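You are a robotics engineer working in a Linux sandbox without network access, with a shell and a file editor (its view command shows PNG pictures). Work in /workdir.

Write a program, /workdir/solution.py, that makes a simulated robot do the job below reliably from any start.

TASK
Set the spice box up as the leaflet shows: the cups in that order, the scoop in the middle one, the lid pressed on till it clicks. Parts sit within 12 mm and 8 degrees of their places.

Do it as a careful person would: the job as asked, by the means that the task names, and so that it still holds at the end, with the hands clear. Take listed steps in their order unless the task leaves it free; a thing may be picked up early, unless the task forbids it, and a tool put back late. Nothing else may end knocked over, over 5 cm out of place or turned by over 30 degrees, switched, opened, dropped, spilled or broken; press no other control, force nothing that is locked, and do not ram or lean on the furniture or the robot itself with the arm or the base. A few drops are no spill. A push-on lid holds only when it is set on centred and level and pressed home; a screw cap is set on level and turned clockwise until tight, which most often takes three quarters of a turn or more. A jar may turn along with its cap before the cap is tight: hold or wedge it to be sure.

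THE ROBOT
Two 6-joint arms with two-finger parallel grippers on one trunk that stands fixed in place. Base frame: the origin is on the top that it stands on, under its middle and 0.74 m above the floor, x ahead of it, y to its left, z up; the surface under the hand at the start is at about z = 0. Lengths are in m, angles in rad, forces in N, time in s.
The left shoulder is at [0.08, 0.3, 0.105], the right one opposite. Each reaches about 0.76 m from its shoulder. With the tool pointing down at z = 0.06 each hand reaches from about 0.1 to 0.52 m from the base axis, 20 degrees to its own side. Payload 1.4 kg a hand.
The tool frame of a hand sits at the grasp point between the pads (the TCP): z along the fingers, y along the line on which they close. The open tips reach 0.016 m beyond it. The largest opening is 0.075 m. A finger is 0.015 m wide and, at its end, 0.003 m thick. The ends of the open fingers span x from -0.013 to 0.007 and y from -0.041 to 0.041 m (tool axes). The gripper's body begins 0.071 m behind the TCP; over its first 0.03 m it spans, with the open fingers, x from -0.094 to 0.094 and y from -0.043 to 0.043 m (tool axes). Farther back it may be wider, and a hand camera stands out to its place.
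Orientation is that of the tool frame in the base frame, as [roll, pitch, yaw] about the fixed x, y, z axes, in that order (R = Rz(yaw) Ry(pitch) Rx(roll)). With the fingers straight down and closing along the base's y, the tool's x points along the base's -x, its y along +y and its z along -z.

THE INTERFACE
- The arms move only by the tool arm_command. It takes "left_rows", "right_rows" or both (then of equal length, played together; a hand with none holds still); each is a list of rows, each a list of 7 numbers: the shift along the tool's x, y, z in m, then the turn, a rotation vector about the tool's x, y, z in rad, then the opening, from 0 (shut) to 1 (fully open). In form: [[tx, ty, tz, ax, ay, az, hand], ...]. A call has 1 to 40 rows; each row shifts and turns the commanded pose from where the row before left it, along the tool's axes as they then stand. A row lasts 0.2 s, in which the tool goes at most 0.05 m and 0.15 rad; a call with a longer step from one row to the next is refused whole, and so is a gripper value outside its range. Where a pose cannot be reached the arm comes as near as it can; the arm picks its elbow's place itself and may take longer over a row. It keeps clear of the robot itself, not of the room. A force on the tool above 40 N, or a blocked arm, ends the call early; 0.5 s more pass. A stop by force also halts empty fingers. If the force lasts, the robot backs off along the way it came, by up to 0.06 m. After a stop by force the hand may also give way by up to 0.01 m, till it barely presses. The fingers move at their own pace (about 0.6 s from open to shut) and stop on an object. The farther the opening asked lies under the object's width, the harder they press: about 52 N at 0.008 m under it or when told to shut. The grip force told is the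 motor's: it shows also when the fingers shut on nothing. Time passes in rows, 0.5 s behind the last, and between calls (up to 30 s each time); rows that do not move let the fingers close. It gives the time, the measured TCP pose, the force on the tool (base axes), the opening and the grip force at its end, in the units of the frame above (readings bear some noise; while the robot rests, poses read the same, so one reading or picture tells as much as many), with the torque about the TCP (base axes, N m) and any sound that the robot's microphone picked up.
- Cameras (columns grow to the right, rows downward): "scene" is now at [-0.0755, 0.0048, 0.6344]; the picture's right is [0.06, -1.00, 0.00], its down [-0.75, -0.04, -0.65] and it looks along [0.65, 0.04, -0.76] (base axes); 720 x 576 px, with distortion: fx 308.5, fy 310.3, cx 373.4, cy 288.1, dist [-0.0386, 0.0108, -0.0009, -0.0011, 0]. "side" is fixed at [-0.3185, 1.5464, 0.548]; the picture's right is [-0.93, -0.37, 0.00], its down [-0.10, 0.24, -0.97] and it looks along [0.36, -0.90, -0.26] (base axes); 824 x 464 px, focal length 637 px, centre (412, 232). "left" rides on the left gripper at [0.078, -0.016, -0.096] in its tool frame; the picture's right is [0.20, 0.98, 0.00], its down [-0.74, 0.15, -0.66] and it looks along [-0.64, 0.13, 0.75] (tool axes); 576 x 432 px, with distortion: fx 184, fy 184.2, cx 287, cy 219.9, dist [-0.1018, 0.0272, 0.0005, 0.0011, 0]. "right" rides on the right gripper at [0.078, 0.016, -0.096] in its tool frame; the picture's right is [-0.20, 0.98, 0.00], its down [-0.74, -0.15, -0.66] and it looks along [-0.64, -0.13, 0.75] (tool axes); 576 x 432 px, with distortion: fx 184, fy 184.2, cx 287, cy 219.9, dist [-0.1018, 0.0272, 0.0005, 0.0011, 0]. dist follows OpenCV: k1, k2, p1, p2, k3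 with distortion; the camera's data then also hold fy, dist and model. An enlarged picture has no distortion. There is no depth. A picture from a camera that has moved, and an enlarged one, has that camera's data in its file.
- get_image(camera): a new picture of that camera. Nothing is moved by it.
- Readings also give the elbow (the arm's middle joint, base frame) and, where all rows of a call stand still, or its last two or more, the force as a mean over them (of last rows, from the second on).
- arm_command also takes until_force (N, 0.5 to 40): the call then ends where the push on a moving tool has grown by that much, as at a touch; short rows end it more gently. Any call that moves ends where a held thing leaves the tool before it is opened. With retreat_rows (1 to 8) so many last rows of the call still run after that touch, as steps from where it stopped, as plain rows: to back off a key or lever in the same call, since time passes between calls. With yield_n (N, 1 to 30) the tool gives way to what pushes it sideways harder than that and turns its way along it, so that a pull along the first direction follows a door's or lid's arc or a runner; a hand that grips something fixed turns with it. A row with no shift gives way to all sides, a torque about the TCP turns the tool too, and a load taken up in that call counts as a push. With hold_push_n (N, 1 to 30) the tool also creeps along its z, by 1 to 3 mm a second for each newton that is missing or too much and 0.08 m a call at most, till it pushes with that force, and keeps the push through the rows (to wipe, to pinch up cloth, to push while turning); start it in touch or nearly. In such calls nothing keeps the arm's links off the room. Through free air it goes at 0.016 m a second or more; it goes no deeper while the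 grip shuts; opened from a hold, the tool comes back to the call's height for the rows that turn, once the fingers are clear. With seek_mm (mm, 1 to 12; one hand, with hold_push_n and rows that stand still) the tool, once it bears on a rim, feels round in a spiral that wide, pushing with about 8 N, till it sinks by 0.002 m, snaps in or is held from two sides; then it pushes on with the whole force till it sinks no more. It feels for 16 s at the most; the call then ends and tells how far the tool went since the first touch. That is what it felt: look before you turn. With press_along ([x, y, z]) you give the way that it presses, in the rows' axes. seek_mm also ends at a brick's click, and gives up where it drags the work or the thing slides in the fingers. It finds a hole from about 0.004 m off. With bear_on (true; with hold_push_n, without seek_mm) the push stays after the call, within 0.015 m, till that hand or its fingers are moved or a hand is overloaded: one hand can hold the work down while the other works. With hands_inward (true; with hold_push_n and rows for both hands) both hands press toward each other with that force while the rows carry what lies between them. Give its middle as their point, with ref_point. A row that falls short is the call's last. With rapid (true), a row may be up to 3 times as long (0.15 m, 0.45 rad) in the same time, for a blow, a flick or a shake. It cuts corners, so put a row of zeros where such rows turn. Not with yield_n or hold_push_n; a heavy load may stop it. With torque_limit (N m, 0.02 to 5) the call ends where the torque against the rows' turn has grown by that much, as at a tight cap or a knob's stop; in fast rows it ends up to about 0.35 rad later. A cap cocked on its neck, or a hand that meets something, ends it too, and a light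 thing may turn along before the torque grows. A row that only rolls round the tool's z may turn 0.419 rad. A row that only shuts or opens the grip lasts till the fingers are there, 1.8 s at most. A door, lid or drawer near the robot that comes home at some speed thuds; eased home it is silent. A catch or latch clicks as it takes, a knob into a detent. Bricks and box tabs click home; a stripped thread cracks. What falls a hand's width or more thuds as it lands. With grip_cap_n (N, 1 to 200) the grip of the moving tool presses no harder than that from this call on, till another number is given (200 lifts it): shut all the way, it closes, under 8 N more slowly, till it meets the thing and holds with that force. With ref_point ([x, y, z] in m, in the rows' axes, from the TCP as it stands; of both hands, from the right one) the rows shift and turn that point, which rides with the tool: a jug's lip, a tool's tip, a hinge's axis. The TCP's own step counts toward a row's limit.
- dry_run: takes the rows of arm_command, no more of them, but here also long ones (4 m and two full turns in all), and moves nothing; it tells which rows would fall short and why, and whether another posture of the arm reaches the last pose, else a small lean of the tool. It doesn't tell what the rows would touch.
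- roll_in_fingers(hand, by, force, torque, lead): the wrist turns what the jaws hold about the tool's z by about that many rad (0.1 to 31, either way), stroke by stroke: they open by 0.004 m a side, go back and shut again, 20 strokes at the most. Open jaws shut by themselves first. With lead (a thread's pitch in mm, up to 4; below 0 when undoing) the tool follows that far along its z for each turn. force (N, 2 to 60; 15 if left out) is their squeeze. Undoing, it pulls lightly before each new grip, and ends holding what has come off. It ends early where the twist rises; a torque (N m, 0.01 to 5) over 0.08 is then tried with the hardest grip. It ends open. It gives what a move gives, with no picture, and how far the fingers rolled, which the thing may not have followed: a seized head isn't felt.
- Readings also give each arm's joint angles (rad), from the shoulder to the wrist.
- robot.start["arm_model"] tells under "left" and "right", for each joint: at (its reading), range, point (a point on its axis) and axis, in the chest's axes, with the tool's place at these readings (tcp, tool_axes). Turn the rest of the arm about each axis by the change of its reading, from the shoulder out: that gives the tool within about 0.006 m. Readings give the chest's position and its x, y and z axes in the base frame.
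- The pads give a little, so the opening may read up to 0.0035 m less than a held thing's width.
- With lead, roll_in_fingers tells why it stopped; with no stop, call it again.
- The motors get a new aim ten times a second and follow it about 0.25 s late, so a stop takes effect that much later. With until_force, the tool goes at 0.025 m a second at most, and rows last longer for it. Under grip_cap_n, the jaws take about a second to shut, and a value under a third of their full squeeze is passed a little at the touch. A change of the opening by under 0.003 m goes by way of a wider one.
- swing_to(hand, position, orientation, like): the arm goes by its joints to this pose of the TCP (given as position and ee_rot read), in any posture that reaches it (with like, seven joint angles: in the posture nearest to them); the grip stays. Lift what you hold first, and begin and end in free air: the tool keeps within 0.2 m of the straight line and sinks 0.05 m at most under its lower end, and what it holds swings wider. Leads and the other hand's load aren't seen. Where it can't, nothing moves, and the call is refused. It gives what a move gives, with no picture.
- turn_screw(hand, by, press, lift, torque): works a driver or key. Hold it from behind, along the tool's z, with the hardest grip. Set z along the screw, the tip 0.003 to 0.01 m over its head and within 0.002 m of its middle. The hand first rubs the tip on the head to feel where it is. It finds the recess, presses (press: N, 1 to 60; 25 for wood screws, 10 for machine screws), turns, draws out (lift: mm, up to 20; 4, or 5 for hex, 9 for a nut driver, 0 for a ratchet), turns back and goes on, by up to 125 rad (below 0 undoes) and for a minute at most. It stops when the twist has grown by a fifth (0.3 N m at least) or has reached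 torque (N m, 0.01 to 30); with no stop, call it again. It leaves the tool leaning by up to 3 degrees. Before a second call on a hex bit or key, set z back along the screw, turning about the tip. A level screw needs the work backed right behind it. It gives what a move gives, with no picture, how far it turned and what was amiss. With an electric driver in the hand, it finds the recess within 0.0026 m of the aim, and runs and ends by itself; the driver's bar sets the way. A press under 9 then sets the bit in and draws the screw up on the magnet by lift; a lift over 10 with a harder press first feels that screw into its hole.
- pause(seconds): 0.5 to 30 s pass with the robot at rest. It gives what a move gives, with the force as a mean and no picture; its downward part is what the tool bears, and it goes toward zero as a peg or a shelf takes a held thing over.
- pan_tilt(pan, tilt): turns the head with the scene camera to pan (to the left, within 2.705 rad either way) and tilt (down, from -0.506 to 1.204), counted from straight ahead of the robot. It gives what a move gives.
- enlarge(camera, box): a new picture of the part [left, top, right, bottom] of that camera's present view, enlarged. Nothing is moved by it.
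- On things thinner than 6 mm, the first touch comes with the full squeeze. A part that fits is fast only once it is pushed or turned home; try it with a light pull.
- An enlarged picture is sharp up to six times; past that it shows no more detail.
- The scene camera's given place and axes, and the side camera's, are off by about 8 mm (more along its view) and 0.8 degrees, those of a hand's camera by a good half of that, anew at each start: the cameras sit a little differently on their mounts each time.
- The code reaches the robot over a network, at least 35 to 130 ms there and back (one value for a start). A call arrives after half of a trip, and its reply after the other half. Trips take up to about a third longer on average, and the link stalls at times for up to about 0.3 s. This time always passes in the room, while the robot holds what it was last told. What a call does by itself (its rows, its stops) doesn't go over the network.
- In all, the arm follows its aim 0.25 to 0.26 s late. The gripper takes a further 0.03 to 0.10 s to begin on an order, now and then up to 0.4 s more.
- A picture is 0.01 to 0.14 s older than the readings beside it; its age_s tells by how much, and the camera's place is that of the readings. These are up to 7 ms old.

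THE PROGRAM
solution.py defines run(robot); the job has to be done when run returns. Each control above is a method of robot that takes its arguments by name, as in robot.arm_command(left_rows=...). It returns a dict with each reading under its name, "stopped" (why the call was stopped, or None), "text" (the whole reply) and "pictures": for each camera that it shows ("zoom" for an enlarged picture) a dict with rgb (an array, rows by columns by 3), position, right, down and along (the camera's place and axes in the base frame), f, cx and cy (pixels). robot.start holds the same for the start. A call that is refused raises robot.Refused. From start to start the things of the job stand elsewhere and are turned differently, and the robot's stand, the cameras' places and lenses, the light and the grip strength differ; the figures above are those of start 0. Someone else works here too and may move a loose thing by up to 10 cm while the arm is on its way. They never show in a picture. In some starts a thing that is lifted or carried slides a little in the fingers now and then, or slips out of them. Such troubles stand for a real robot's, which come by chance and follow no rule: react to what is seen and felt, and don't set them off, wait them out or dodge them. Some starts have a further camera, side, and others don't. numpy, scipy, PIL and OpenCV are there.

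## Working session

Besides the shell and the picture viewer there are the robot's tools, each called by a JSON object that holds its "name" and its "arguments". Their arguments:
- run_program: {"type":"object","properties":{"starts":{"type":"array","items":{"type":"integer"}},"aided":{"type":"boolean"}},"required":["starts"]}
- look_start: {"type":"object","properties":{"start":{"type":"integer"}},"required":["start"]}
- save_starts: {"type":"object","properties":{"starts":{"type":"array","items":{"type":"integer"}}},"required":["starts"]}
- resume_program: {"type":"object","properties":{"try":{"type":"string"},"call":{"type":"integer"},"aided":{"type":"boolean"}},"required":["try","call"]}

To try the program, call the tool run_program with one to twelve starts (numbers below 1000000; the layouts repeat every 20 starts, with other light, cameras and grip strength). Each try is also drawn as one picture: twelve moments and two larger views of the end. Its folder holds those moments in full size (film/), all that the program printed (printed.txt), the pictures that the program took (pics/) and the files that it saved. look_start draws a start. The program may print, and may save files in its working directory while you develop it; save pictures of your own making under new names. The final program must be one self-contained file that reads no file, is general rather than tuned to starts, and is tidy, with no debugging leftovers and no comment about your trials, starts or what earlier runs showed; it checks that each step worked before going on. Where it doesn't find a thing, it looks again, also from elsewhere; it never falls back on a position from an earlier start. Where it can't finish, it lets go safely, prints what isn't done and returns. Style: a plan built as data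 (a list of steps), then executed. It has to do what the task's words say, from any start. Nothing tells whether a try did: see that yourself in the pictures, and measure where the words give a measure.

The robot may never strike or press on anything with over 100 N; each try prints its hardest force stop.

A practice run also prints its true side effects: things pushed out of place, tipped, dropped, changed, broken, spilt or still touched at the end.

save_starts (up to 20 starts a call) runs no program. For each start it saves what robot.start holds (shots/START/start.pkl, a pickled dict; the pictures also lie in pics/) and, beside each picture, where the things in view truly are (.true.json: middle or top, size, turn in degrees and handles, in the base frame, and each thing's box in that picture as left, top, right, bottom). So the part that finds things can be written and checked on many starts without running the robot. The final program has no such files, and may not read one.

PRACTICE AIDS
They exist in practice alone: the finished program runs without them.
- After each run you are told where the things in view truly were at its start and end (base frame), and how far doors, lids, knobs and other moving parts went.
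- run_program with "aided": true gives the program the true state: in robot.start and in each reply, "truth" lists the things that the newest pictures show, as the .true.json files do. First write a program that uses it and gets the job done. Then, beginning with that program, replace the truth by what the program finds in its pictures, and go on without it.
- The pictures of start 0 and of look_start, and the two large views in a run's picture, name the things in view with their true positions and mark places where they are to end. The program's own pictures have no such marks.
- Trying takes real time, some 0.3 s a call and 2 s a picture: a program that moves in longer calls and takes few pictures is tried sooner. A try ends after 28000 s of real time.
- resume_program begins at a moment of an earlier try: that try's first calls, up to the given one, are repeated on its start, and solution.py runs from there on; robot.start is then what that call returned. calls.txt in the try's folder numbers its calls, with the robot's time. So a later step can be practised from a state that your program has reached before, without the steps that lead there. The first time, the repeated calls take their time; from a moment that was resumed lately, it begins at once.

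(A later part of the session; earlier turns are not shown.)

{"name": "run_program", "arguments": {"starts": [0,1,2,4,6,9], "aided": true}}

```text
start 0: the program ran to its end; ended at 650 s after 1237 calls; force stops 0; side effects: none; picture: runs/015_start0/film.png
truly, at the start (base frame, m): round spice tin middle [0.354, -0.034, 0.025], turned -4.0 degrees; turmeric cup middle [0.578, 0.2, 0.021], turned -34.0 degrees; red chilli cup middle [0.416, 0.182, 0.025], turned 29.0 degrees; coconut cup middle [0.307, 0.278, 0.025], turned -102.0 degrees; mustard seed cup middle [0.283, 0.173, 0.025], turned 108.0 degrees; pink salt cup middle [0.43, 0.407, 0.021], turned -5.0 degrees; cardamom cup middle [0.176, 0.184, 0.021], turned 138.0 degrees; cumin cup middle [0.393, 0.281, 0.025], turned 33.0 degrees; spice scoop middle [0.221, -0.277, 0.008], turned 94.0 degrees; spice tin lid middle [0.378, -0.29, 0.023], turned -89.0 degrees; teal tray middle [0.361, -0.32, 0.006], turned -89.0 degrees; blue tray middle [0.369, 0.235, 0.006], turned -90.0 degrees; leaflet middle [0.64, -0.116, 0.133], turned -90.0 degrees; tea masala tin middle [0.429, 0.342, -0.281], turned -96.0 degrees; sev box middle [0.326, 0.342, -0.293], turned -87.0 degrees; pickle jar middle [0.429, 0.438, -0.28], turned -82.0 degrees
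truly, at the end (base frame, m): round spice tin middle [0.354, -0.033, 0.025], turned -4.0 degrees; turmeric cup middle [0.356, -0.034, 0.025], turned -73.0 degrees; red chilli cup middle [0.412, -0.033, 0.025], turned 39.0 degrees; coconut cup middle [0.384, -0.086, 0.025], turned -173.0 degrees; mustard seed cup middle [0.324, -0.084, 0.025], turned 78.0 degrees; pink salt cup middle [0.294, -0.035, 0.025], turned -45.0 degrees; cardamom cup middle [0.324, 0.019, 0.025], turned 157.0 degrees; cumin cup middle [0.384, 0.017, 0.025], turned -87.0 degrees; spice scoop middle [0.356, -0.032, 0.039], turned -90.0 degrees; spice tin lid middle [0.354, -0.033, 0.06], turned -50.0 degrees; folded yellow t-shirt middle [0.183, -0.759, 0.03], turned -89.0 degrees; folded yellow t-shirt middle [0.187, -0.755, 0.01], turned -91.0 degrees
truly, parts that move: brown carton left bottom flap turns from 90 (shut) to 0 (open) degrees: 0 at the start, 0 to 0 on the way, 0 at the end; brown carton left wall turns from 90 (shut) to 0 (open) degrees: 2 at the start, 2 to 2 on the way, 2 at the end; brown carton front bottom flap turns from 90 (shut) to 0 (open) degrees: 0 at the start, 0 to 0 on the way, 0 at the end

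start 1: the program ran to its end; ended at 505 s after 675 calls; force stops 0; side effects: none; picture: runs/015_start1/film.png
truly, at the start (base frame, m): round spice tin middle [0.292, -0.061, 0.025], turned -97.0 degrees; turmeric cup middle [0.312, 0.252, 0.025], turned 2.0 degrees; red chilli cup middle [0.452, 0.157, 0.025], turned 139.0 degrees; coconut cup middle [0.273, 0.336, 0.025], turned 21.0 degrees; mustard seed cup middle [0.162, 0.208, 0.021], turned -69.0 degrees; pink salt cup middle [0.537, 0.24, 0.021], turned -91.0 degrees; cardamom cup middle [0.335, 0.141, 0.025], turned 132.0 degrees; cumin cup middle [0.446, 0.252, 0.025], turned 64.0 degrees; spice scoop middle [0.249, -0.338, 0.008], turned 52.0 degrees; spice tin lid middle [0.406, -0.292, 0.023], turned -89.0 degrees; teal tray middle [0.388, -0.322, 0.006], turned -89.0 degrees; blue tray middle [0.369, 0.235, 0.006], turned -90.0 degrees; leaflet middle [0.64, -0.031, 0.133], turned -90.0 degrees; sev box middle [0.326, 0.342, -0.293], turned -87.0 degrees; pickle jar middle [0.429, 0.438, -0.28], turned -82.0 degrees
truly, at the end (base frame, m): round spice tin middle [0.291, -0.064, 0.025], turned -95.0 degrees; turmeric cup middle [0.291, -0.063, 0.025], turned -47.0 degrees; red chilli cup middle [0.351, -0.066, 0.025], turned 148.0 degrees; coconut cup middle [0.319, -0.114, 0.025], turned -78.0 degrees; mustard seed cup middle [0.259, -0.115, 0.025], turned -97.0 degrees; pink salt cup middle [0.231, -0.064, 0.025], turned -99.0 degrees; cardamom cup middle [0.257, -0.013, 0.025], turned 83.0 degrees; cumin cup middle [0.318, -0.013, 0.025], turned -56.0 degrees; spice scoop middle [0.249, -0.338, 0.008], turned 51.0 degrees; spice tin lid middle [0.406, -0.292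, 0.023], turned -89.0 degrees; folded yellow t-shirt middle [0.183, -0.759, 0.03], turned -89.0 degrees; folded yellow t-shirt middle [0.187, -0.755, 0.01], turned -91.0 degrees

start 2: the program ran to its end; ended at 667 s after 763 calls; force stops 0; side effects: none; picture: runs/015_start2/film.png
truly, at the start (base frame, m): round spice tin middle [0.373, 0.037, 0.025], turned -88.0 degrees; turmeric cup middle [0.237, 0.537, 0.021], turned 144.0 degrees; red chilli cup middle [0.606, 0.316, 0.021], turned -6.0 degrees; coconut cup middle [0.174, 0.357, 0.021], turned -167.0 degrees; mustard seed cup middle [0.442, 0.505, 0.021], turned 114.0 degrees; pink salt cup middle [0.165, 0.263, 0.021], turned -129.0 degrees; cardamom cup middle [0.189, 0.148, 0.021], turned 71.0 degrees; cumin cup middle [0.372, 0.269, 0.025], turned 105.0 degrees; spice scoop middle [0.221, -0.164, 0.006], turned 8.0 degrees; spice tin lid middle [0.396, -0.207, 0.023], turned -91.0 degrees; teal tray middle [0.378, -0.237, 0.006], turned -91.0 degrees; blue tray middle [0.369, 0.335, 0.006], turned -90.0 degrees; blue basket middle [0.414, -0.688, 0.018], turned 0.0 degrees; leaflet middle [0.641, 0.04, 0.133], turned -92.0 degrees; folded yellow t-shirt middle [0.187, -0.655, 0.01], turned -91.0 degrees; folded yellow t-shirt middle [0.183, -0.659, 0.03], turned -89.0 degrees
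truly, at the end (base frame, m): round spice tin middle [0.374, 0.034, 0.025], turned -85.0 degrees; turmeric cup middle [0.373, 0.035, 0.025], turned 56.0 degrees; red chilli cup middle [0.433, 0.037, 0.025], turned -20.0 degrees; coconut cup middle [0.406, -0.016, 0.025], turned -25.0 degrees; mustard seed cup middle [0.345, -0.019, 0.025], turned 69.0 degrees; pink salt cup middle [0.313, 0.031, 0.025], turned 163.0 degrees; cardamom cup middle [0.341, 0.084, 0.025], turned 100.0 degrees; cumin cup middle [0.399, 0.087, 0.025], turned 164.0 degrees; spice scoop middle [0.373, 0.035, 0.039], turned -86.0 degrees; spice tin lid middle [0.374, 0.034, 0.06], turned -61.0 degrees; folded yellow t-shirt middle [0.183, -0.659, 0.03], turned -89.0 degrees; folded yellow t-shirt middle [0.187, -0.655, 0.01], turned -91.0 degrees

start 4: the program ran to its end; ended at 513 s after 294 calls; force stops 0; side effects: none; picture: runs/015_start4/film.png
truly, at the start (base frame, m): round spice tin middle [0.368, -0.155, 0.025], turned -96.0 degrees; turmeric cup middle [0.102, 0.126, 0.021], turned -134.0 degrees; red chilli cup middle [0.591, 0.155, 0.021], turned 140.0 degrees; coconut cup middle [0.372, 0.093, 0.025], turned 113.0 degrees; mustard seed cup middle [0.155, 0.025, 0.021], turned 175.0 degrees; pink salt cup middle [0.414, 0.211, 0.025], turned 112.0 degrees; cardamom cup middle [0.316, 0.234, 0.025], turned 4.0 degrees; cumin cup middle [0.196, 0.128, 0.021], turned -141.0 degrees; spice scoop middle [0.171, -0.233, 0.006], turned -110.0 degrees; spice tin lid middle [0.359, -0.395, 0.023], turned -166.0 degrees; teal tray middle [0.385, -0.429, 0.006], turned -83.0 degrees; blue tray middle [0.369, 0.135, 0.006], turned -90.0 degrees; leaflet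 middle [0.652, -0.125, 0.133], turned -90.0 degrees
truly, at the end (base frame, m): round spice tin middle [0.368, -0.155, 0.025], turned -96.0 degrees; turmeric cup middle [0.368, -0.153, 0.025], turned 176.0 degrees; red chilli cup middle [0.426, -0.158, 0.025], turned 36.0 degrees; coconut cup middle [0.395, -0.205, 0.025], turned 163.0 degrees; mustard seed cup middle [0.336, -0.205, 0.025], turned 143.0 degrees; pink salt cup middle [0.31, -0.152, 0.025], turned 104.0 degrees; cardamom cup middle [0.34, -0.101, 0.025], turned -55.0 degrees; cumin cup middle [0.4, -0.106, 0.025], turned -149.0 degrees; spice scoop middle [0.367, -0.15, 0.039], turned -94.0 degrees; spice tin lid middle [0.368, -0.155, 0.06], turned -116.0 degrees; folded yellow t-shirt middle [0.183, -0.859, 0.03], turned -89.0 degrees; folded yellow t-shirt middle [0.187, -0.855, 0.01], turned -91.0 degrees

start 6: the program ran to its end; ended at 162 s after 101 calls; force stops 0; side effects: none; picture: runs/015_start6/film.png
truly, at the start (base frame, m): round spice tin middle [0.379, -0.055, 0.025], turned -176.0 degrees; turmeric cup middle [0.61, 0.298, 0.021], turned 131.0 degrees; red chilli cup middle [0.422, 0.442, 0.021], turned -61.0 degrees; coconut cup middle [0.364, 0.19, 0.025], turned 12.0 degrees; mustard seed cup middle [0.203, 0.216, 0.021], turned -179.0 degrees; pink salt cup middle [0.462, 0.144, 0.025], turned 177.0 degrees; cardamom cup middle [0.194, 0.094, 0.021], turned -71.0 degrees; cumin cup middle [0.373, 0.302, 0.025], turned 26.0 degrees; spice scoop middle [0.154, -0.162, 0.006], turned 82.0 degrees; spice tin lid middle [0.411, -0.363, 0.023], turned 165.0 degrees; blue tray middle [0.369, 0.235, 0.006], turned -90.0 degrees; teal tray middle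 [0.378, -0.339, 0.006], turned -84.0 degrees; leaflet middle [0.639, 0.007, 0.133], turned -91.0 degrees; tea masala tin middle [0.429, 0.342, -0.281], turned -96.0 degrees
truly, at the end (base frame, m): round spice tin middle [0.379, -0.055, 0.025], turned -176.0 degrees; turmeric cup middle [0.61, 0.298, 0.021], turned 131.0 degrees; red chilli cup middle [0.422, 0.442, 0.021], turned -61.0 degrees; coconut cup middle [0.364, 0.19, 0.025], turned 12.0 degrees; mustard seed cup middle [0.203, 0.216, 0.021], turned -179.0 degrees; pink salt cup middle [0.462, 0.144, 0.025], turned 177.0 degrees; cardamom cup middle [0.194, 0.094, 0.021], turned -71.0 degrees; cumin cup middle [0.373, 0.302, 0.025], turned 26.0 degrees; spice scoop middle [0.154, -0.162, 0.006], turned 82.0 degrees; spice tin lid middle [0.411, -0.363, 0.023], turned 165.0 degrees; folded yellow t-shirt middle [0.183, -0.759, 0.03], turned -89.0 degrees; folded yellow t-shirt middle [0.187, -0.755, 0.01], turned -91.0 degrees

start 9: the program ran to its end; ended at 562 s after 480 calls; force stops 1, the hardest at 40 N; side effects: none; picture: runs/015_start9/film.png
truly, at the start (base frame, m): round spice tin middle [0.323, -0.035, 0.025], turned 178.0 degrees; turmeric cup middle [0.466, 0.3, 0.025], turned 134.0 degrees; red chilli cup middle [0.468, 0.156, 0.025], turned 157.0 degrees; coconut cup middle [0.328, 0.145, 0.025], turned -115.0 degrees; mustard seed cup middle [0.294, 0.228, 0.025], turned 171.0 degrees; pink salt cup middle [0.362, 0.42, 0.021], turned 148.0 degrees; cardamom cup middle [0.173, 0.19, 0.021], turned 124.0 degrees; cumin cup middle [0.476, 0.025, 0.021], turned 32.0 degrees; spice scoop middle [0.197, -0.216, 0.006], turned 105.0 degrees; spice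 tin lid middle [0.382, -0.265, 0.023], turned -89.0 degrees; teal tray middle [0.365, -0.295, 0.006], turned -89.0 degrees; blue tray middle [0.369, 0.235, 0.006], turned -90.0 degrees; leaflet middle [0.634, 0.008, 0.133], turned -90.0 degrees
truly, at the end (base frame, m): round spice tin middle [0.323, -0.035, 0.025], turned 178.0 degrees; turmeric cup middle [0.323, -0.035, 0.025], turned 84.0 degrees; red chilli cup middle [0.381, -0.033, 0.025], turned 168.0 degrees; coconut cup middle [0.354, -0.087, 0.025], turned -165.0 degrees; mustard seed cup middle [0.294, -0.086, 0.025], turned 60.0 degrees; pink salt cup middle [0.265, -0.036, 0.025], turned 109.0 degrees; cardamom cup middle [0.29, 0.016, 0.025], turned 147.0 degrees; cumin cup middle [0.348, 0.018, 0.025], turned -58.0 degrees; spice scoop middle [0.322, -0.034, 0.039], turned -88.0 degrees; spice tin lid middle [0.323, -0.035, 0.06], turned -49.0 degrees; folded yellow t-shirt middle [0.183, -0.759, 0.03], turned -89.0 degrees; folded yellow t-shirt middle [0.187, -0.755, 0.01], turned -91.0 degrees
```

```bash
cd /workdir; for s in 0 1 2 4 6 9; do echo "== $s"; grep -E "TROUBLE|STOPPED|SOUND|TAKE|REST|SEATED|END" runs/015_start$s/log.txt | sed 's/Grip(cost=/(/; s/point=//; s/depth=//; s/facing=//; s/slide=//; s/width=//; s/opening=//' | cut -c1-190; done
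```

```text
== 0
[24 16s] TAKE turmeric left cost 0.2 tilt 25 yaw -10 (0, (0, 0, 0), 0.012, None, 0, 0.055, 0.072)
[53 67s]   SEATED turmeric [ 1.87 -0.88  0.  ] true [ 2  0 -4] tilt 0
[53 67s] TAKE chilli left cost 0.1 tilt 20 yaw -20 (0, (0, 0, 0), 0.012, None, 0, 0.055, 0.072)
[82 99s]   SEATED chilli [-1.47 -0.23  0.  ] true [59  0 -4] tilt 0
[82 99s] TAKE coconut left cost 0.4 tilt 25 yaw -10 (0, (0, 0, 0), 0.012, None, 0, 0.055, 0.072)
[106 133s]   SEATED coconut [ 0.87 -3.08  0.  ] true [ 30 -53  -4] tilt 0
[106 133s] TAKE mustard right cost 0.6 tilt 25 yaw 70 (0.4, (0, 0, 0), 0.012, None, 0.004, 0.055, 0.072)
[121 172s] TROUBLE the hand's camera does not find the tin where it was
[136 195s] TROUBLE the hand's camera does not find the tin where it was
[161 229s]   SEATED mustard [ 0.17 -0.    0.  ] true [-30 -51  -4] tilt 0
[161 229s] TAKE pink salt left cost 0.2 tilt 14 yaw 20 (0, (0, 0, 0), 0.012, None, 0, 0.055, 0.072)
[192 273s]   SEATED pink salt [-0.22 -0.82  0.  ] true [-60  -1  -4] tilt 0
[195 273s] TAKE cardamom right cost 0.4 tilt 25 yaw 80 (0, (0, 0, 0), 0.012, None, 0, 0.055, 0.072)
[223 327s]   SEATED cardamom [-0.21 -0.7   0.  ] true [-30  53  -4] tilt 0
[223 327s] TAKE cumin left cost 2.5 tilt 25 yaw 0 (0.4, (0, 0, 0), 0.012, None, -0.004, 0.055, 0.072)
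[251 373s]   SEATED cumin [ 0.27 -1.37  0.  ] true [30 51 -4] tilt 0
[737 373s] TAKE scoop right cost 9.4 tilt -8 yaw 4 (1, (0.01, 0, 0), 0.006, -1.5707963267948966, 0, 0.044, 0.054)
[746 456s] STOPPED stopped in row 2 (right hand): the force on the tool changed by as much as was asked; the commanded pose now lies on the row's line, as far along as the tool got
[747 457s] TROUBLE the fingers met something beside the scoop
[1147 465s] TAKE scoop right cost 13.4 tilt -8 yaw 4 (1, (0.01, 0, 0), 0.006, -1.5707963267948966, 0, 0.044, 0.054)
[1178 545s] REST scoop [ 0.17 -0.09  0.01] -150.0 -240.0
[1181 557s] STOPPED stopped in row 3 (right hand): the force on the tool changed by as much as was asked; the commanded pose now lies on the row's line, as far along as the tool got
[1182 558s] STOPPED stopped in row 2 (right hand): the force on the tool changed by as much as was asked; the commanded pose now lies on the row's line, as far along as the tool got
[1183 559s] STOPPED stopped in row 2 (right hand): the force on the tool changed by as much as was asked; the commanded pose now lies on the row's line, as far along as the tool got
[1187 562s] TAKE scoop right cost 0.4 tilt 14 yaw 30 (0, (0.02, 0, 0), 0.006, 3.141592653589793, 0, 0.0075, 0.016)
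[1209 597s]   SEATED scoop [-1.7   0.44  0.34] [-0.01  0.12  0.39] true [ 2 11 -5] tilt 0 yaw -90
[1209 597s] TAKE lid right cost 0.0 tilt 20 yaw 0 (0, (0, 0, 0), 0.017, None, 0, 0.032, 0.055)
[1230 634s] SOUND heard snap
[1237 650s] END turm [ 2 -1 -4] tilt 0 chil [58  0 -4] tilt 0 coco [ 30 -53  -4] tilt 0 must [-30 -51  -4] tilt 0 pink [-60  -2  -4] tilt 0 card [-30  52  -4] tilt 0 cumi [30 50 -4] tilt 0 s
== 1
[22 16s] TAKE turmeric left cost 0.0 tilt 20 yaw -10 (0, (0, 0, 0), 0.012, None, 0, 0.055, 0.072)
[48 63s]   SEATED turmeric [-0.58 -0.4   0.  ] true [ 0  0 -4] tilt 0
[48 63s] TAKE chilli left cost 0.2 tilt 20 yaw -20 (0, (0, 0, 0), 0.012, None, 0, 0.055, 0.072)
[75 96s]   SEATED chilli [-0.33  0.51  0.  ] true [60 -2 -4] tilt 0
[75 96s] TAKE coconut left cost 0.3 tilt 20 yaw 20 (0, (0, 0, 0), 0.012, None, 0, 0.055, 0.072)
[104 132s]   SEATED coconut [ 0.16 -0.99  0.  ] true [ 27 -52  -4] tilt 0
[106 132s] TAKE mustard right cost 1.1 tilt 30 yaw 80 (0, (0, 0, 0), 0.012, None, 0, 0.055, 0.072)
[135 190s]   SEATED mustard [-1.57  0.03  0.  ] true [-33 -51  -4] tilt 0
[135 190s] TAKE pink salt left cost 0.4 tilt 20 yaw -10 (0, (0, 0, 0), 0.012, None, 0, 0.055, 0.072)
[165 235s]   SEATED pink salt [-0.96  0.54  0.  ] true [-60   0  -4] tilt 0
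[165 235s] TAKE cardamom left cost 0.3 tilt 14 yaw -30 (0, (0, 0, 0), 0.012, None, 0, 0.055, 0.072)
[191 267s]   SEATED cardamom [-0.22  0.74  0.  ] true [-31  52  -4] tilt 0
[191 267s] TAKE cumin left cost 2.7 tilt 25 yaw 0 (0.4, (0, 0, 0), 0.012, None, -0.004, 0.055, 0.072)
[211 298s]   SEATED cumin [-1.09 -0.28  0.  ] true [27 51 -4] tilt 0
[255 298s] TAKE scoop right cost 5.1 tilt 20 yaw 53 (0, (0.02, 0, 0), 0.006, 0, 0, 0.0075, 0.016)
[262 337s] STOPPED stopped in row 2 (right hand): the force on the tool changed by as much as was asked; the commanded pose now lies on the row's line, as far along as the tool got
[263 338s] STOPPED stopped in row 1 (right hand): the force on the tool changed by as much as was asked; the commanded pose now lies on the row's line, as far along as the tool got
[263 338s] TROUBLE the fingers met something beside the scoop
[370 346s] TAKE scoop right cost 6.2 tilt 20 yaw 53 (1, (0, 0, 0), 0.006, 0, 0, 0.024, 0.033)
[376 387s] STOPPED stopped in row 2 (right hand): the force on the tool changed by as much as was asked; the commanded pose now lies on the row's line, as far along as the tool got
[377 388s] STOPPED stopped in row 1 (right hand): the force on the tool changed by as much as was asked; the commanded pose now lies on the row's line, as far along as the tool got
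[377 388s] TROUBLE the fingers met something beside the scoop
[497 397s] TAKE scoop right cost 6.8 tilt 8 yaw -38 (1, (0.01, 0, 0), 0.006, -1.5707963267948966, 0, 0.044, 0.054)
[503 434s] STOPPED stopped in row 2 (right hand): the force on the tool changed by as much as was asked; the commanded pose now lies on the row's line, as far along as the tool got
[504 436s] STOPPED stopped in row 1 (right hand): the force on the tool changed by as much as was asked; the commanded pose now lies on the row's line, as far along as the tool got
[504 436s] TROUBLE the fingers met something beside the scoop
[650 443s] TAKE scoop right cost 9.1 tilt 20 yaw 52 (0, (0.02, 0, 0), 0.006, 0, 0, 0.0075, 0.016)
[656 489s] STOPPED stopped in row 2 (right hand): the force on the tool changed by as much as was asked; the commanded pose now lies on the row's line, as far along as the tool got
[657 490s] STOPPED stopped in row 1 (right hand): the force on the tool changed by as much as was asked; the commanded pose now lies on the row's line, as far along as the tool got
[657 490s] TROUBLE the fingers met something beside the scoop
[675 498s] END turm [ 0  1 -4] tilt 0 chil [60 -2 -4] tilt 0 coco [ 28 -50  -4] tilt 0 must [-32 -51  -4] tilt 0 pink [-60   0  -4] tilt 0 card [-34  51  -4] tilt 0 cumi [27 51 -4] tilt 0 sc
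== 2
[30 29s] TAKE turmeric left cost 0.0 tilt 20 yaw 50 (0, (0, 0, 0), 0.012, None, 0, 0.055, 0.072)
[57 73s]   SEATED turmeric [-0.02 -0.14  0.  ] true [-1  0 -4] tilt 0
[57 73s] TAKE chilli left cost 1.4 tilt 30 yaw 0 (0, (0, 0, 0), 0.012, None, 0, 0.055, 0.072)
[80 110s]   SEATED chilli [-1.05 -0.24  0.  ] true [58  0 -4] tilt 0
[121 110s] TAKE coconut left cost 1.3 tilt 25 yaw -60 (0, (0, 0, 0), 0.012, None, 0, 0.055, 0.072)
[130 127s] TROUBLE the fingers met something beside the coconut
[232 138s] TAKE coconut left cost 2.8 tilt 14 yaw 80 (0.4, (0, 0, 0), 0.012, None, 0.004, 0.055, 0.072)
[256 187s]   SEATED coconut [-6.34 -0.58  0.  ] true [ 23 -52  -4] tilt 0
[256 187s] TAKE mustard left cost 1.0 tilt 14 yaw 30 (0.4, (0, 0, 0), 0.012, None, 0.004, 0.055, 0.072)
[279 219s]   SEATED mustard [-4.68  3.64  0.  ] true [-34 -49  -4] tilt 0
[519 219s] TAKE pink salt left cost 5.1 tilt 8 yaw 20 (0, (0, 0, 0), 0.012, None, 0, 0.055, 0.072)
[544 280s]   SEATED pink salt [-0.58  5.01  0.  ] true [-61   2  -4] tilt 0
[544 280s] TAKE coconut left cost 4.1 tilt 25 yaw -30 (2, (0, 0, 0), 0.012, None, 0, 0.055, 0.06)
[570 313s]   SEATED coconut [-0.31 -1.71  0.  ] true [ 31 -50  -4] tilt 0
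[570 313s] TAKE mustard right cost 5.6 tilt 8 yaw 80 (2, (0, 0, 0), 0.012, None, 0, 0.055, 0.06)
[598 367s]   SEATED mustard [-2.49 -1.08  0.  ] true [-29 -53  -4] tilt 0
[598 367s] TAKE pink salt left cost 0.9 tilt 20 yaw -10 (0.4, (0, 0, 0), 0.012, None, 0.004, 0.055, 0.072)
[624 409s]   SEATED pink salt [-1.33  1.13  0.  ] true [-61  -3  -4] tilt 0
[624 409s] TAKE cardamom right cost 0.6 tilt 25 yaw 70 (0, (0, 0, 0), 0.012, None, 0, 0.055, 0.072)
[656 461s]   SEATED cardamom [ 0.05 -0.69  0.  ] true [-33  50  -4] tilt 0
[656 461s] TAKE cumin left cost 3.1 tilt 14 yaw 0 (0.4, (0, 0, 0), 0.012, None, 0.004, 0.055, 0.072)
[681 508s]   SEATED cumin [-0.24  0.2   0.  ] true [25 53 -4] tilt 0
[681 508s] TAKE scoop left cost 5.0 tilt 30 yaw 9 (0, (0.02, 0, 0), 0.006, 0, 0, 0.0075, 0.016)
[704 546s]   SEATED scoop [ 7.46  1.02 -5.17] [ 1.3  -0.65 -0.32] true [-2 12 -5] tilt 0 yaw -86
[704 546s] TROUBLE not in place
[715 559s] TAKE scoop left cost 5.5 tilt 25 yaw -86 (0, (0.02, 0, 0), 0.006, 0, 0, 0.0075, 0.016)
[733 602s]   SEATED scoop [-0.71 -0.09  0.31] [ 0.07  0.48 -1.73] true [-2 11 -5] tilt 0 yaw -86
[733 602s] TAKE lid right cost 0.0 tilt 20 yaw 20 (0, (0, 0, 0), 0.017, None, 0, 0.032, 0.055)
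[756 649s] SOUND heard snap
[763 667s] END turm [-1  1 -4] tilt 0 chil [59  3 -4] tilt 0 coco [ 32 -50  -4] tilt 0 must [-29 -53  -4] tilt 0 pink [-61  -3  -4] tilt 0 card [-33  50  -4] tilt 0 cumi [25 53 -4] tilt 0 sc
== 4
[23 17s] TAKE turmeric right cost 0.0 tilt 20 yaw 80 (0, (0, 0, 0), 0.012, None, 0, 0.055, 0.072)
[49 64s]   SEATED turmeric [1.06 0.87 0.  ] true [ 0  1 -4] tilt 0
[49 64s] TAKE chilli left cost 4.9 tilt 30 yaw -20 (0, (0, 0, 0), 0.012, None, 0, 0.055, 0.072)
[63 118s] REST chilli [ 0.26 -0.05  0.04] 0.0 -80.0
[67 127s] STOPPED stopped in row 4 (left hand): the force on the tool changed by as much as was asked; the commanded pose now lies on the row's line, as far along as the tool got
[68 129s] STOPPED stopped in row 2 (left hand): the force on the tool changed by as much as was asked; the commanded pose now lies on the row's line, as far along as the tool got
[70 132s] TAKE chilli right cost 0.0 tilt 20 yaw 50 (0, (0, 0, 0), 0.012, None, 0, 0.055, 0.072)
[95 175s]   SEATED chilli [-0.24 -0.14  0.  ] true [58 -4 -4] tilt 0
[95 175s] TAKE coconut right cost 1.2 tilt 25 yaw 50 (0.4, (0, 0, 0), 0.012, None, 0.004, 0.055, 0.072)
[118 207s]   SEATED coconut [-0.33  2.43  0.  ] true [ 27 -51  -4] tilt 0
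[121 207s] TAKE mustard right cost 0.1 tilt 14 yaw 70 (0, (0, 0, 0), 0.012, None, 0, 0.055, 0.072)
[143 238s]   SEATED mustard [ 0.2  -0.78  0.  ] true [-32 -50  -4] tilt 0
[143 238s] TAKE pink salt left cost 1.8 tilt 30 yaw -10 (0.4, (0, 0, 0), 0.012, None, 0.004, 0.055, 0.072)
[168 289s]   SEATED pink salt [ 1.42 -0.3   0.  ] true [-58   3  -4] tilt 0
[168 289s] TAKE cardamom left cost 0.5 tilt 25 yaw -10 (0, (0, 0, 0), 0.012, None, 0, 0.055, 0.072)
[200 332s]   SEATED cardamom [-0.52  0.51  0.  ] true [-27  54  -4] tilt 0
[200 332s] TAKE cumin right cost 3.0 tilt 14 yaw 70 (0.4, (0, 0, 0), 0.012, None, 0.004, 0.055, 0.072)
[228 391s]   SEATED cumin [ 0.3  -0.04  0.  ] true [32 49 -4] tilt 0
[236 391s] TAKE scoop left cost 6.1 tilt 35 yaw -111 (0, (0.02, 0, 0), 0.006, 0, 0, 0.0075, 0.016)
[263 454s]   SEATED scoop [-3.05 -0.41 -0.17] [-0.03  0.33 -1.89] true [ 0 15 -5] tilt 0 yaw -94
[263 454s] TAKE lid right cost 0.0 tilt 20 yaw -20 (0, (0, 0, 0), 0.017, None, 0, 0.032, 0.055)
[287 499s] SOUND heard snap
[294 513s] END turm [ 0  2 -4] tilt 0 chil [58 -3 -4] tilt 0 coco [ 27 -50  -4] tilt 0 must [-32 -50  -4] tilt 0 pink [-58   3  -4] tilt 0 card [-28  54  -4] tilt 0 cumi [32 49 -4] tilt 0 sc
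== 6
[22 17s] TAKE turmeric left cost 2.2 tilt 30 yaw 0 (0.4, (0, 0, 0), 0.012, None, -0.004, 0.055, 0.072)
[30 53s] TROUBLE the hand's camera does not find the turmeric where it was
[44 62s] TAKE turmeric left cost 0.9 tilt 30 yaw 0 (0, (0, 0, 0), 0.012, None, 0, 0.055, 0.072)
[48 85s] TROUBLE the hand's camera does not find the turmeric where it was
[63 95s] TAKE turmeric left cost 0.9 tilt 30 yaw 0 (0, (0, 0, 0), 0.012, None, 0, 0.055, 0.072)
[67 115s] TROUBLE the hand's camera does not find the turmeric where it was
[81 125s] TAKE turmeric left cost 0.9 tilt 30 yaw 0 (0, (0, 0, 0), 0.012, None, 0, 0.055, 0.072)
[85 146s] TROUBLE the hand's camera does not find the turmeric where it was
[101 155s] END turm [231 353  -8] tilt 0 chil [ 43 497  -8] tilt 0 coco [-15 245  -4] tilt 0 must [-176  271   -8] tilt 0 pink [ 83 199  -4] tilt 0 card [-185  149   -8] tilt 0 cumi [ -6 357
== 9
[22 16s] TAKE turmeric left cost 0.0 tilt 20 yaw 0 (0, (0, 0, 0), 0.012, None, 0, 0.055, 0.072)
[49 66s]   SEATED turmeric [ 0.78 -0.2   0.  ] true [ 0  0 -4] tilt 0
[49 66s] TAKE chilli left cost 0.1 tilt 20 yaw -20 (0, (0, 0, 0), 0.012, None, 0, 0.055, 0.072)
[69 94s]   SEATED chilli [-1.28  0.3   0.  ] true [58  2 -4] tilt 0
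[69 94s] TAKE coconut left cost 0.3 tilt 25 yaw -30 (0, (0, 0, 0), 0.012, None, 0, 0.055, 0.072)
[93 125s]   SEATED coconut [ 0.71 -2.77  0.  ] true [ 31 -52  -4] tilt 0
[93 125s] TAKE mustard left cost 1.6 tilt 25 yaw -20 (0.4, (0, 0, 0), 0.012, None, 0.004, 0.055, 0.072)
[117 162s]   SEATED mustard [0.18 0.03 0.  ] true [-29 -51  -4] tilt 0
[117 162s] TAKE pink salt left cost 0.3 tilt 14 yaw 20 (0, (0, 0, 0), 0.012, None, 0, 0.055, 0.072)
[124 179s] TROUBLE the pink salt is not in the fingers
[140 186s] TAKE pink salt left cost 0.6 tilt 20 yaw 20 (0.4, (0, 0, 0), 0.012, None, 0.004, 0.055, 0.072)
[166 229s]   SEATED pink salt [1.97 0.54 0.  ] true [-58  -1  -4] tilt 0
[170 229s] TAKE cardamom right cost 0.5 tilt 25 yaw 80 (0, (0, 0, 0), 0.012, None, 0, 0.055, 0.072)
[197 288s]   SEATED cardamom [0.47 1.74 0.  ] true [-32  51  -4] tilt 0
[197 288s] TAKE cumin left cost 3.0 tilt 25 yaw -30 (0.4, (0, 0, 0), 0.012, None, -0.004, 0.055, 0.072)
[224 341s]   SEATED cumin [-0.6  0.5  0. ] true [25 53 -4] tilt 0
[226 341s] TAKE scoop right cost 1.2 tilt 14 yaw 287 (0, (0.02, 0, 0), 0.006, 3.141592653589793, 0, 0.0075, 0.016)
[235 374s] STOPPED stopped in row 2 (right hand): the force on the tool changed by as much as was asked; the commanded pose now lies on the row's line, as far along as the tool got
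[236 375s] STOPPED stopped in row 2 (right hand): the force on the tool changed by as much as was asked; the commanded pose now lies on the row's line, as far along as the tool got
[237 376s] STOPPED stopped in row 1 (right hand): the force on the tool changed by as much as was asked; the commanded pose now lies on the row's line, as far along as the tool got
[237 376s] TROUBLE the fingers met something beside the scoop
[386 386s] TAKE scoop right cost 5.3 tilt 20 yaw 94 (0, (0.02, 0, 0), 0.006, 0, 0, 0.0075, 0.016)
[425 440s] REST scoop [ 0.18 -0.13  0.01] 0.0 0.0
[428 451s] STOPPED stopped in row 4 (right hand): the force on the tool changed by as much as was asked; the commanded pose now lies on the row's line, as far along as the tool got
[429 453s] STOPPED stopped in row 2 (right hand): the force on the tool changed by as much as was asked; the commanded pose now lies on the row's line, as far along as the tool got
[431 456s] TAKE scoop left cost 0.6 tilt 20 yaw 0 (0, (0.02, 0, 0), 0.006, 0, 0, 0.0075, 0.016)
[455 506s]   SEATED scoop [-0.46 -0.36 -0.09] [-0.05  0.48 -1.48] true [-1 11 -5] tilt 0 yaw -88
[455 506s] TAKE lid right cost 0.0 tilt 20 yaw 0 (0, (0, 0, 0), 0.017, None, 0, 0.032, 0.055)
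[474 548s] SOUND heard snap
[475 549s] STOPPED stopped in row 1 (right hand): the force on the tool passed its limit at 40 N (the readings are from after the stop); the commanded pose is now the measured one
[480 562s] END turm [ 0  0 -4] tilt 0 chil [58  2 -4] tilt 0 coco [ 31 -52  -4] tilt 0 must [-29 -51  -4] tilt 0 pink [-58  -1  -4] tilt 0 card [-33  51  -4] tilt 0 cumi [25 53 -4] tilt 0 sc
```

```bash
cd /workdir
sed -n '1,200p' runs/015_start6/log.txt | cut -c1-220 | head -40; echo; awk -F'[][ ]' '$2>=106 && $2<=161' runs/015_start0/log.txt | cut -c1-200
```

```text
[4 2s] calibrate left [ -5.25   0.93   1.81  -3.1  -15.99 -11.52] 0.99
[8 5s] calibrate right [ -2.92  -1.94  -1.01  -0.61 -19.41   1.08] 1.0
[20 17s]   survey cups [1.   1.   1.   1.   0.98 0.76 0.99] [0.29 0.12 0.04 0.06 0.05 0.05 0.06]
[21 17s]   survey lid 0.8169547 0.80868 [ 0.41 -0.38  0.04]
[22 17s]   survey scoop 0.807348 [ 0.15 -0.18  0.01]
[22 17s] SURVEY tin [  0 -12   0] turm [  8 -19   2] chil [ 13 -16   2] coco [ 10 -11  -2] must [ 8 -9  2] pink [  8 -14  -2] card [ 5 -7  2] cumi [ 13 -12  -2] lid [ -7 -11  -1] scoo [-1 -4  2] y82/82 seated [] spots 15
[22 17s] TAKE turmeric left cost 2.2 tilt 30 yaw 0 Grip(cost=0.4, point=(0, 0, 0), depth=0.012, facing=None, slide=-0.004, width=0.055, opening=0.072)
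[25 44s]   sight tin 0.865 [ -3.83 -16.7   19.3 ] [-2.65  5.54] 0.128
[26 44s]   sight tin 0.917 [ 0.14  0.01 -0.2 ] [-0.04  0.06] -0.155
[28 51s]   sight turmeric 0.938 [ 7.53 18.8  11.26] [-3.3  -0.77]
[30 53s]   sight turmeric 0.062 [ 18.29   4.18 -11.73] [ 0.42 -1.23]
[30 53s] TROUBLE the hand's camera does not find the turmeric where it was
[42 62s]   survey cups [1.   1.   1.   1.   0.97 0.76 0.99] [0.29 0.13 0.04 0.07 0.06 0.06 0.05]
[43 62s]   survey lid 0.8173668 0.8087503 [ 0.41 -0.38  0.04]
[44 62s]   survey scoop 0.79044 [ 0.15 -0.18  0.01]
[44 62s] SURVEY tin [  0 -12   0] turm [  8 -19   2] chil [ 13 -16   2] coco [ 10 -11  -2] must [ 8 -9  2] pink [  8 -14  -2] card [ 5 -7  2] cumi [ 13 -12  -2] lid [ -7 -11  -1] scoo [-1 -4  2] y82/82 seated [] spots 15
[44 62s] TAKE turmeric left cost 0.9 tilt 30 yaw 0 Grip(cost=0, point=(0, 0, 0), depth=0.012, facing=None, slide=0, width=0.055, opening=0.072)
[46 83s]   sight turmeric 0.885 [-1.94 12.5  -3.69] [ 0.78 -0.07]
[48 85s]   sight turmeric 0.094 [-7.62  6.98  0.33] [-0.14 -0.01]
[48 85s] TROUBLE the hand's camera does not find the turmeric where it was
[61 95s]   survey cups [1.   1.   1.   1.   0.98 0.77 0.99] [0.29 0.13 0.04 0.05 0.05 0.05 0.06]
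[62 95s]   survey lid 0.8174543 0.8089774 [ 0.41 -0.38  0.04]
[63 95s]   survey scoop 0.82874405 [ 0.15 -0.18  0.01]
[63 95s] SURVEY tin [  0 -12   0] turm [  8 -19   2] chil [ 13 -16   2] coco [ 10 -11  -2] must [ 8 -9  2] pink [  8 -14  -2] card [ 5 -7  2] cumi [ 13 -12  -2] lid [ -7 -11  -1] scoo [-1 -4  2] y82/82 seated [] spots 15
[63 95s] TAKE turmeric left cost 0.9 tilt 30 yaw 0 Grip(cost=0, point=(0, 0, 0), depth=0.012, facing=None, slide=0, width=0.055, opening=0.072)
[65 113s]   sight turmeric 0.896 [1.52 5.9  0.38] [-0.34  0.18]
[67 115s]   sight turmeric 0.083 [ -3.15 -12.84  -4.64] [-0.35  0.24]
[67 115s] TROUBLE the hand's camera does not find the turmeric where it was
[79 125s]   survey cups [1.   1.   1.   1.   0.98 0.77 0.99] [0.28 0.13 0.04 0.05 0.04 0.05 0.06]
[80 125s]   survey lid 0.81767887 0.80929667 [ 0.41 -0.38  0.04]
[81 125s]   survey scoop 0.8415101 [ 0.15 -0.18  0.01]
[81 125s] SURVEY tin [  0 -12   0] turm [  8 -19   2] chil [ 13 -16   2] coco [ 10 -11  -2] must [ 8 -9  2] pink [  8 -14  -2] card [ 5 -7  2] cumi [ 13 -12  -2] lid [ -7 -11  -1] scoo [-1 -4  2] y82/82 seated [] spots 1
[81 125s] TAKE turmeric left cost 0.9 tilt 30 yaw 0 Grip(cost=0, point=(0, 0, 0), depth=0.012, facing=None, slide=0, width=0.055, opening=0.072)
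[83 143s]   sight turmeric 0.865 [-1.03  3.26 -1.77] [ 0.3 -0.1]
[85 146s]   sight turmeric 0.167 [-26.46  -6.65   6.45] [-1.01  0.71]
[85 146s] TROUBLE the hand's camera does not find the turmeric where it was
[98 155s]   survey cups [1.   1.   1.   1.   0.98 0.77 0.99] [0.3  0.13 0.03 0.06 0.04 0.05 0.06]
[99 155s]   survey lid 0.8172573 0.80886406 [ 0.41 -0.38  0.04]
[100 155s]   survey scoop 0.81060815 [ 0.15 -0.18  0.01]
[100 155s] SURVEY tin [  0 -12   0] turm [  8 -19   2] chil [ 13 -16   2] coco [ 10 -11  -2] must [ 8 -9  2] pink [  8 -14  -2] card [ 5 -7  2] cumi [ 13 -12  -2] lid [ -7 -11  -1] scoo [-1 -4  2] y82/82 seated [] spots 

[106 133s]   sight tin 1.854 [-0.74  1.87 -1.85] [ 0.16 -0.09] -0.985
[106 133s]   SEATED coconut [ 0.87 -3.08  0.  ] true [ 30 -53  -4] tilt 0
[106 133s] TAKE mustard right cost 0.6 tilt 25 yaw 70 Grip(cost=0.4, point=(0, 0, 0), depth=0.012, facing=None, slide=0.004, width=0.055, opening=0.072)
[109 151s]   sight tin 1.927 [ 9.21  1.22 -8.16] [2.92 1.56] -1.574
[110 151s]   sight tin 1.615 [0.67 0.51 0.08] [-0.72 -0.77] -1.266
[112 161s]   sight mustard 0.979 [-1.57  1.35 11.89] [ 1.42 -0.12]
[114 163s]   sight mustard 0.844 [-1.42  0.78  1.04] [-0.13 -0.98]
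[116 165s]   down mustard short 1.097 [-1.1  -0.67  1.1 ]
[118 167s]     held mustard 0.885 gap 55.8 [-1.04 -0.47 -0.33] [-0.5  -0.05 -0.  ] true [-11  -9   0]
[119 168s] DELIVER mustard cost 0.0 yaw 40
[121 172s]   sight tin 0.719 [ 1.71 -3.13 -0.21] [0.03 0.87] -0.31
[121 172s] TROUBLE the hand's camera does not find the tin where it was
[132 180s]   survey cups [1.   0.94 0.93 1.   0.91 0.94 0.65] [0.2  0.06 0.11 0.1  0.08 0.06]
[133 180s]   survey lid 0.8103409 0.79281914 [ 0.36 -0.3   0.05]
[134 180s]   survey scoop 0.8982508 [ 0.2  -0.3   0.03]
[134 180s] SURVEY tin [-11 -13   0] turm [-10 -14   0] chil [ -9 -14   0] coco [ -9 -15   0] pink [-13 -11   2] card [-13 -11   2] cumi [-10 -10  -2] lid [ -9 -18  -1] scoo [-18 -18   0] y94/94 t56/57
[134 180s] DELIVER mustard cost 0.1 yaw 40
[136 195s]   sight tin 0.729 [ 4.25  0.7  -0.79] [0.02 1.05] 0.024
[136 195s] TROUBLE the hand's camera does not find the tin where it was
[148 204s]   survey cups [1.   0.94 0.93 1.   0.93 0.93 0.65] [0.2  0.07 0.1  0.1  0.09 0.06]
[149 204s]   survey lid 0.8103398 0.7927875 [ 0.36 -0.3   0.05]
[150 204s]   survey scoop 0.9045122 [ 0.2  -0.3   0.03]
[150 204s] SURVEY tin [-11 -13   0] turm [-10 -14   0] chil [ -9 -14   0] coco [ -9 -15   0] pink [-13 -11   2] card [-13 -11   2] cumi [-10 -10  -2] lid [ -9 -18  -1] scoo [-18 -18   0] y94/94 t56/57
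[150 204s] DELIVER mustard cost 0.1 yaw 40
[152 218s]   sight tin 0.781 [ 3.1   1.89 -0.91] [0.05 1.03] -2.229
[153 218s]     held mustard 0.906 gap 55.3 [ 0.24  0.06 -0.23] [-0.08  0.13  0.  ] true [-10 -10   0]
[155 222s]     held mustard 0.917 gap 55.3 [-0.19 -0.22  0.17] [0.12 0.08 0.  ] true [-10 -11  -1]
[156 222s]     track 0.917 [ 0.41  0.33 -1.08] [0.17 0.04] -2.401
[156 222s]   line mustard [ 0.34 -0.95 10.95] slant 0.572 true [-30 -51  53] tilt 0
[157 226s]   lowered mustard short 0.534 [0.5 0.8 2.9] true [-30 -51  -4] tilt 0
[161 229s]   sight tin 1.719 [-0.82  0.59  0.93] [-0.45  0.42] -0.19
[161 229s]   SEATED mustard [ 0.17 -0.    0.  ] true [-30 -51  -4] tilt 0
[161 229s] TAKE pink salt left cost 0.2 tilt 14 yaw 20 Grip(cost=0, point=(0, 0, 0), depth=0.012, facing=None, slide=0, width=0.055, opening=0.072)
```

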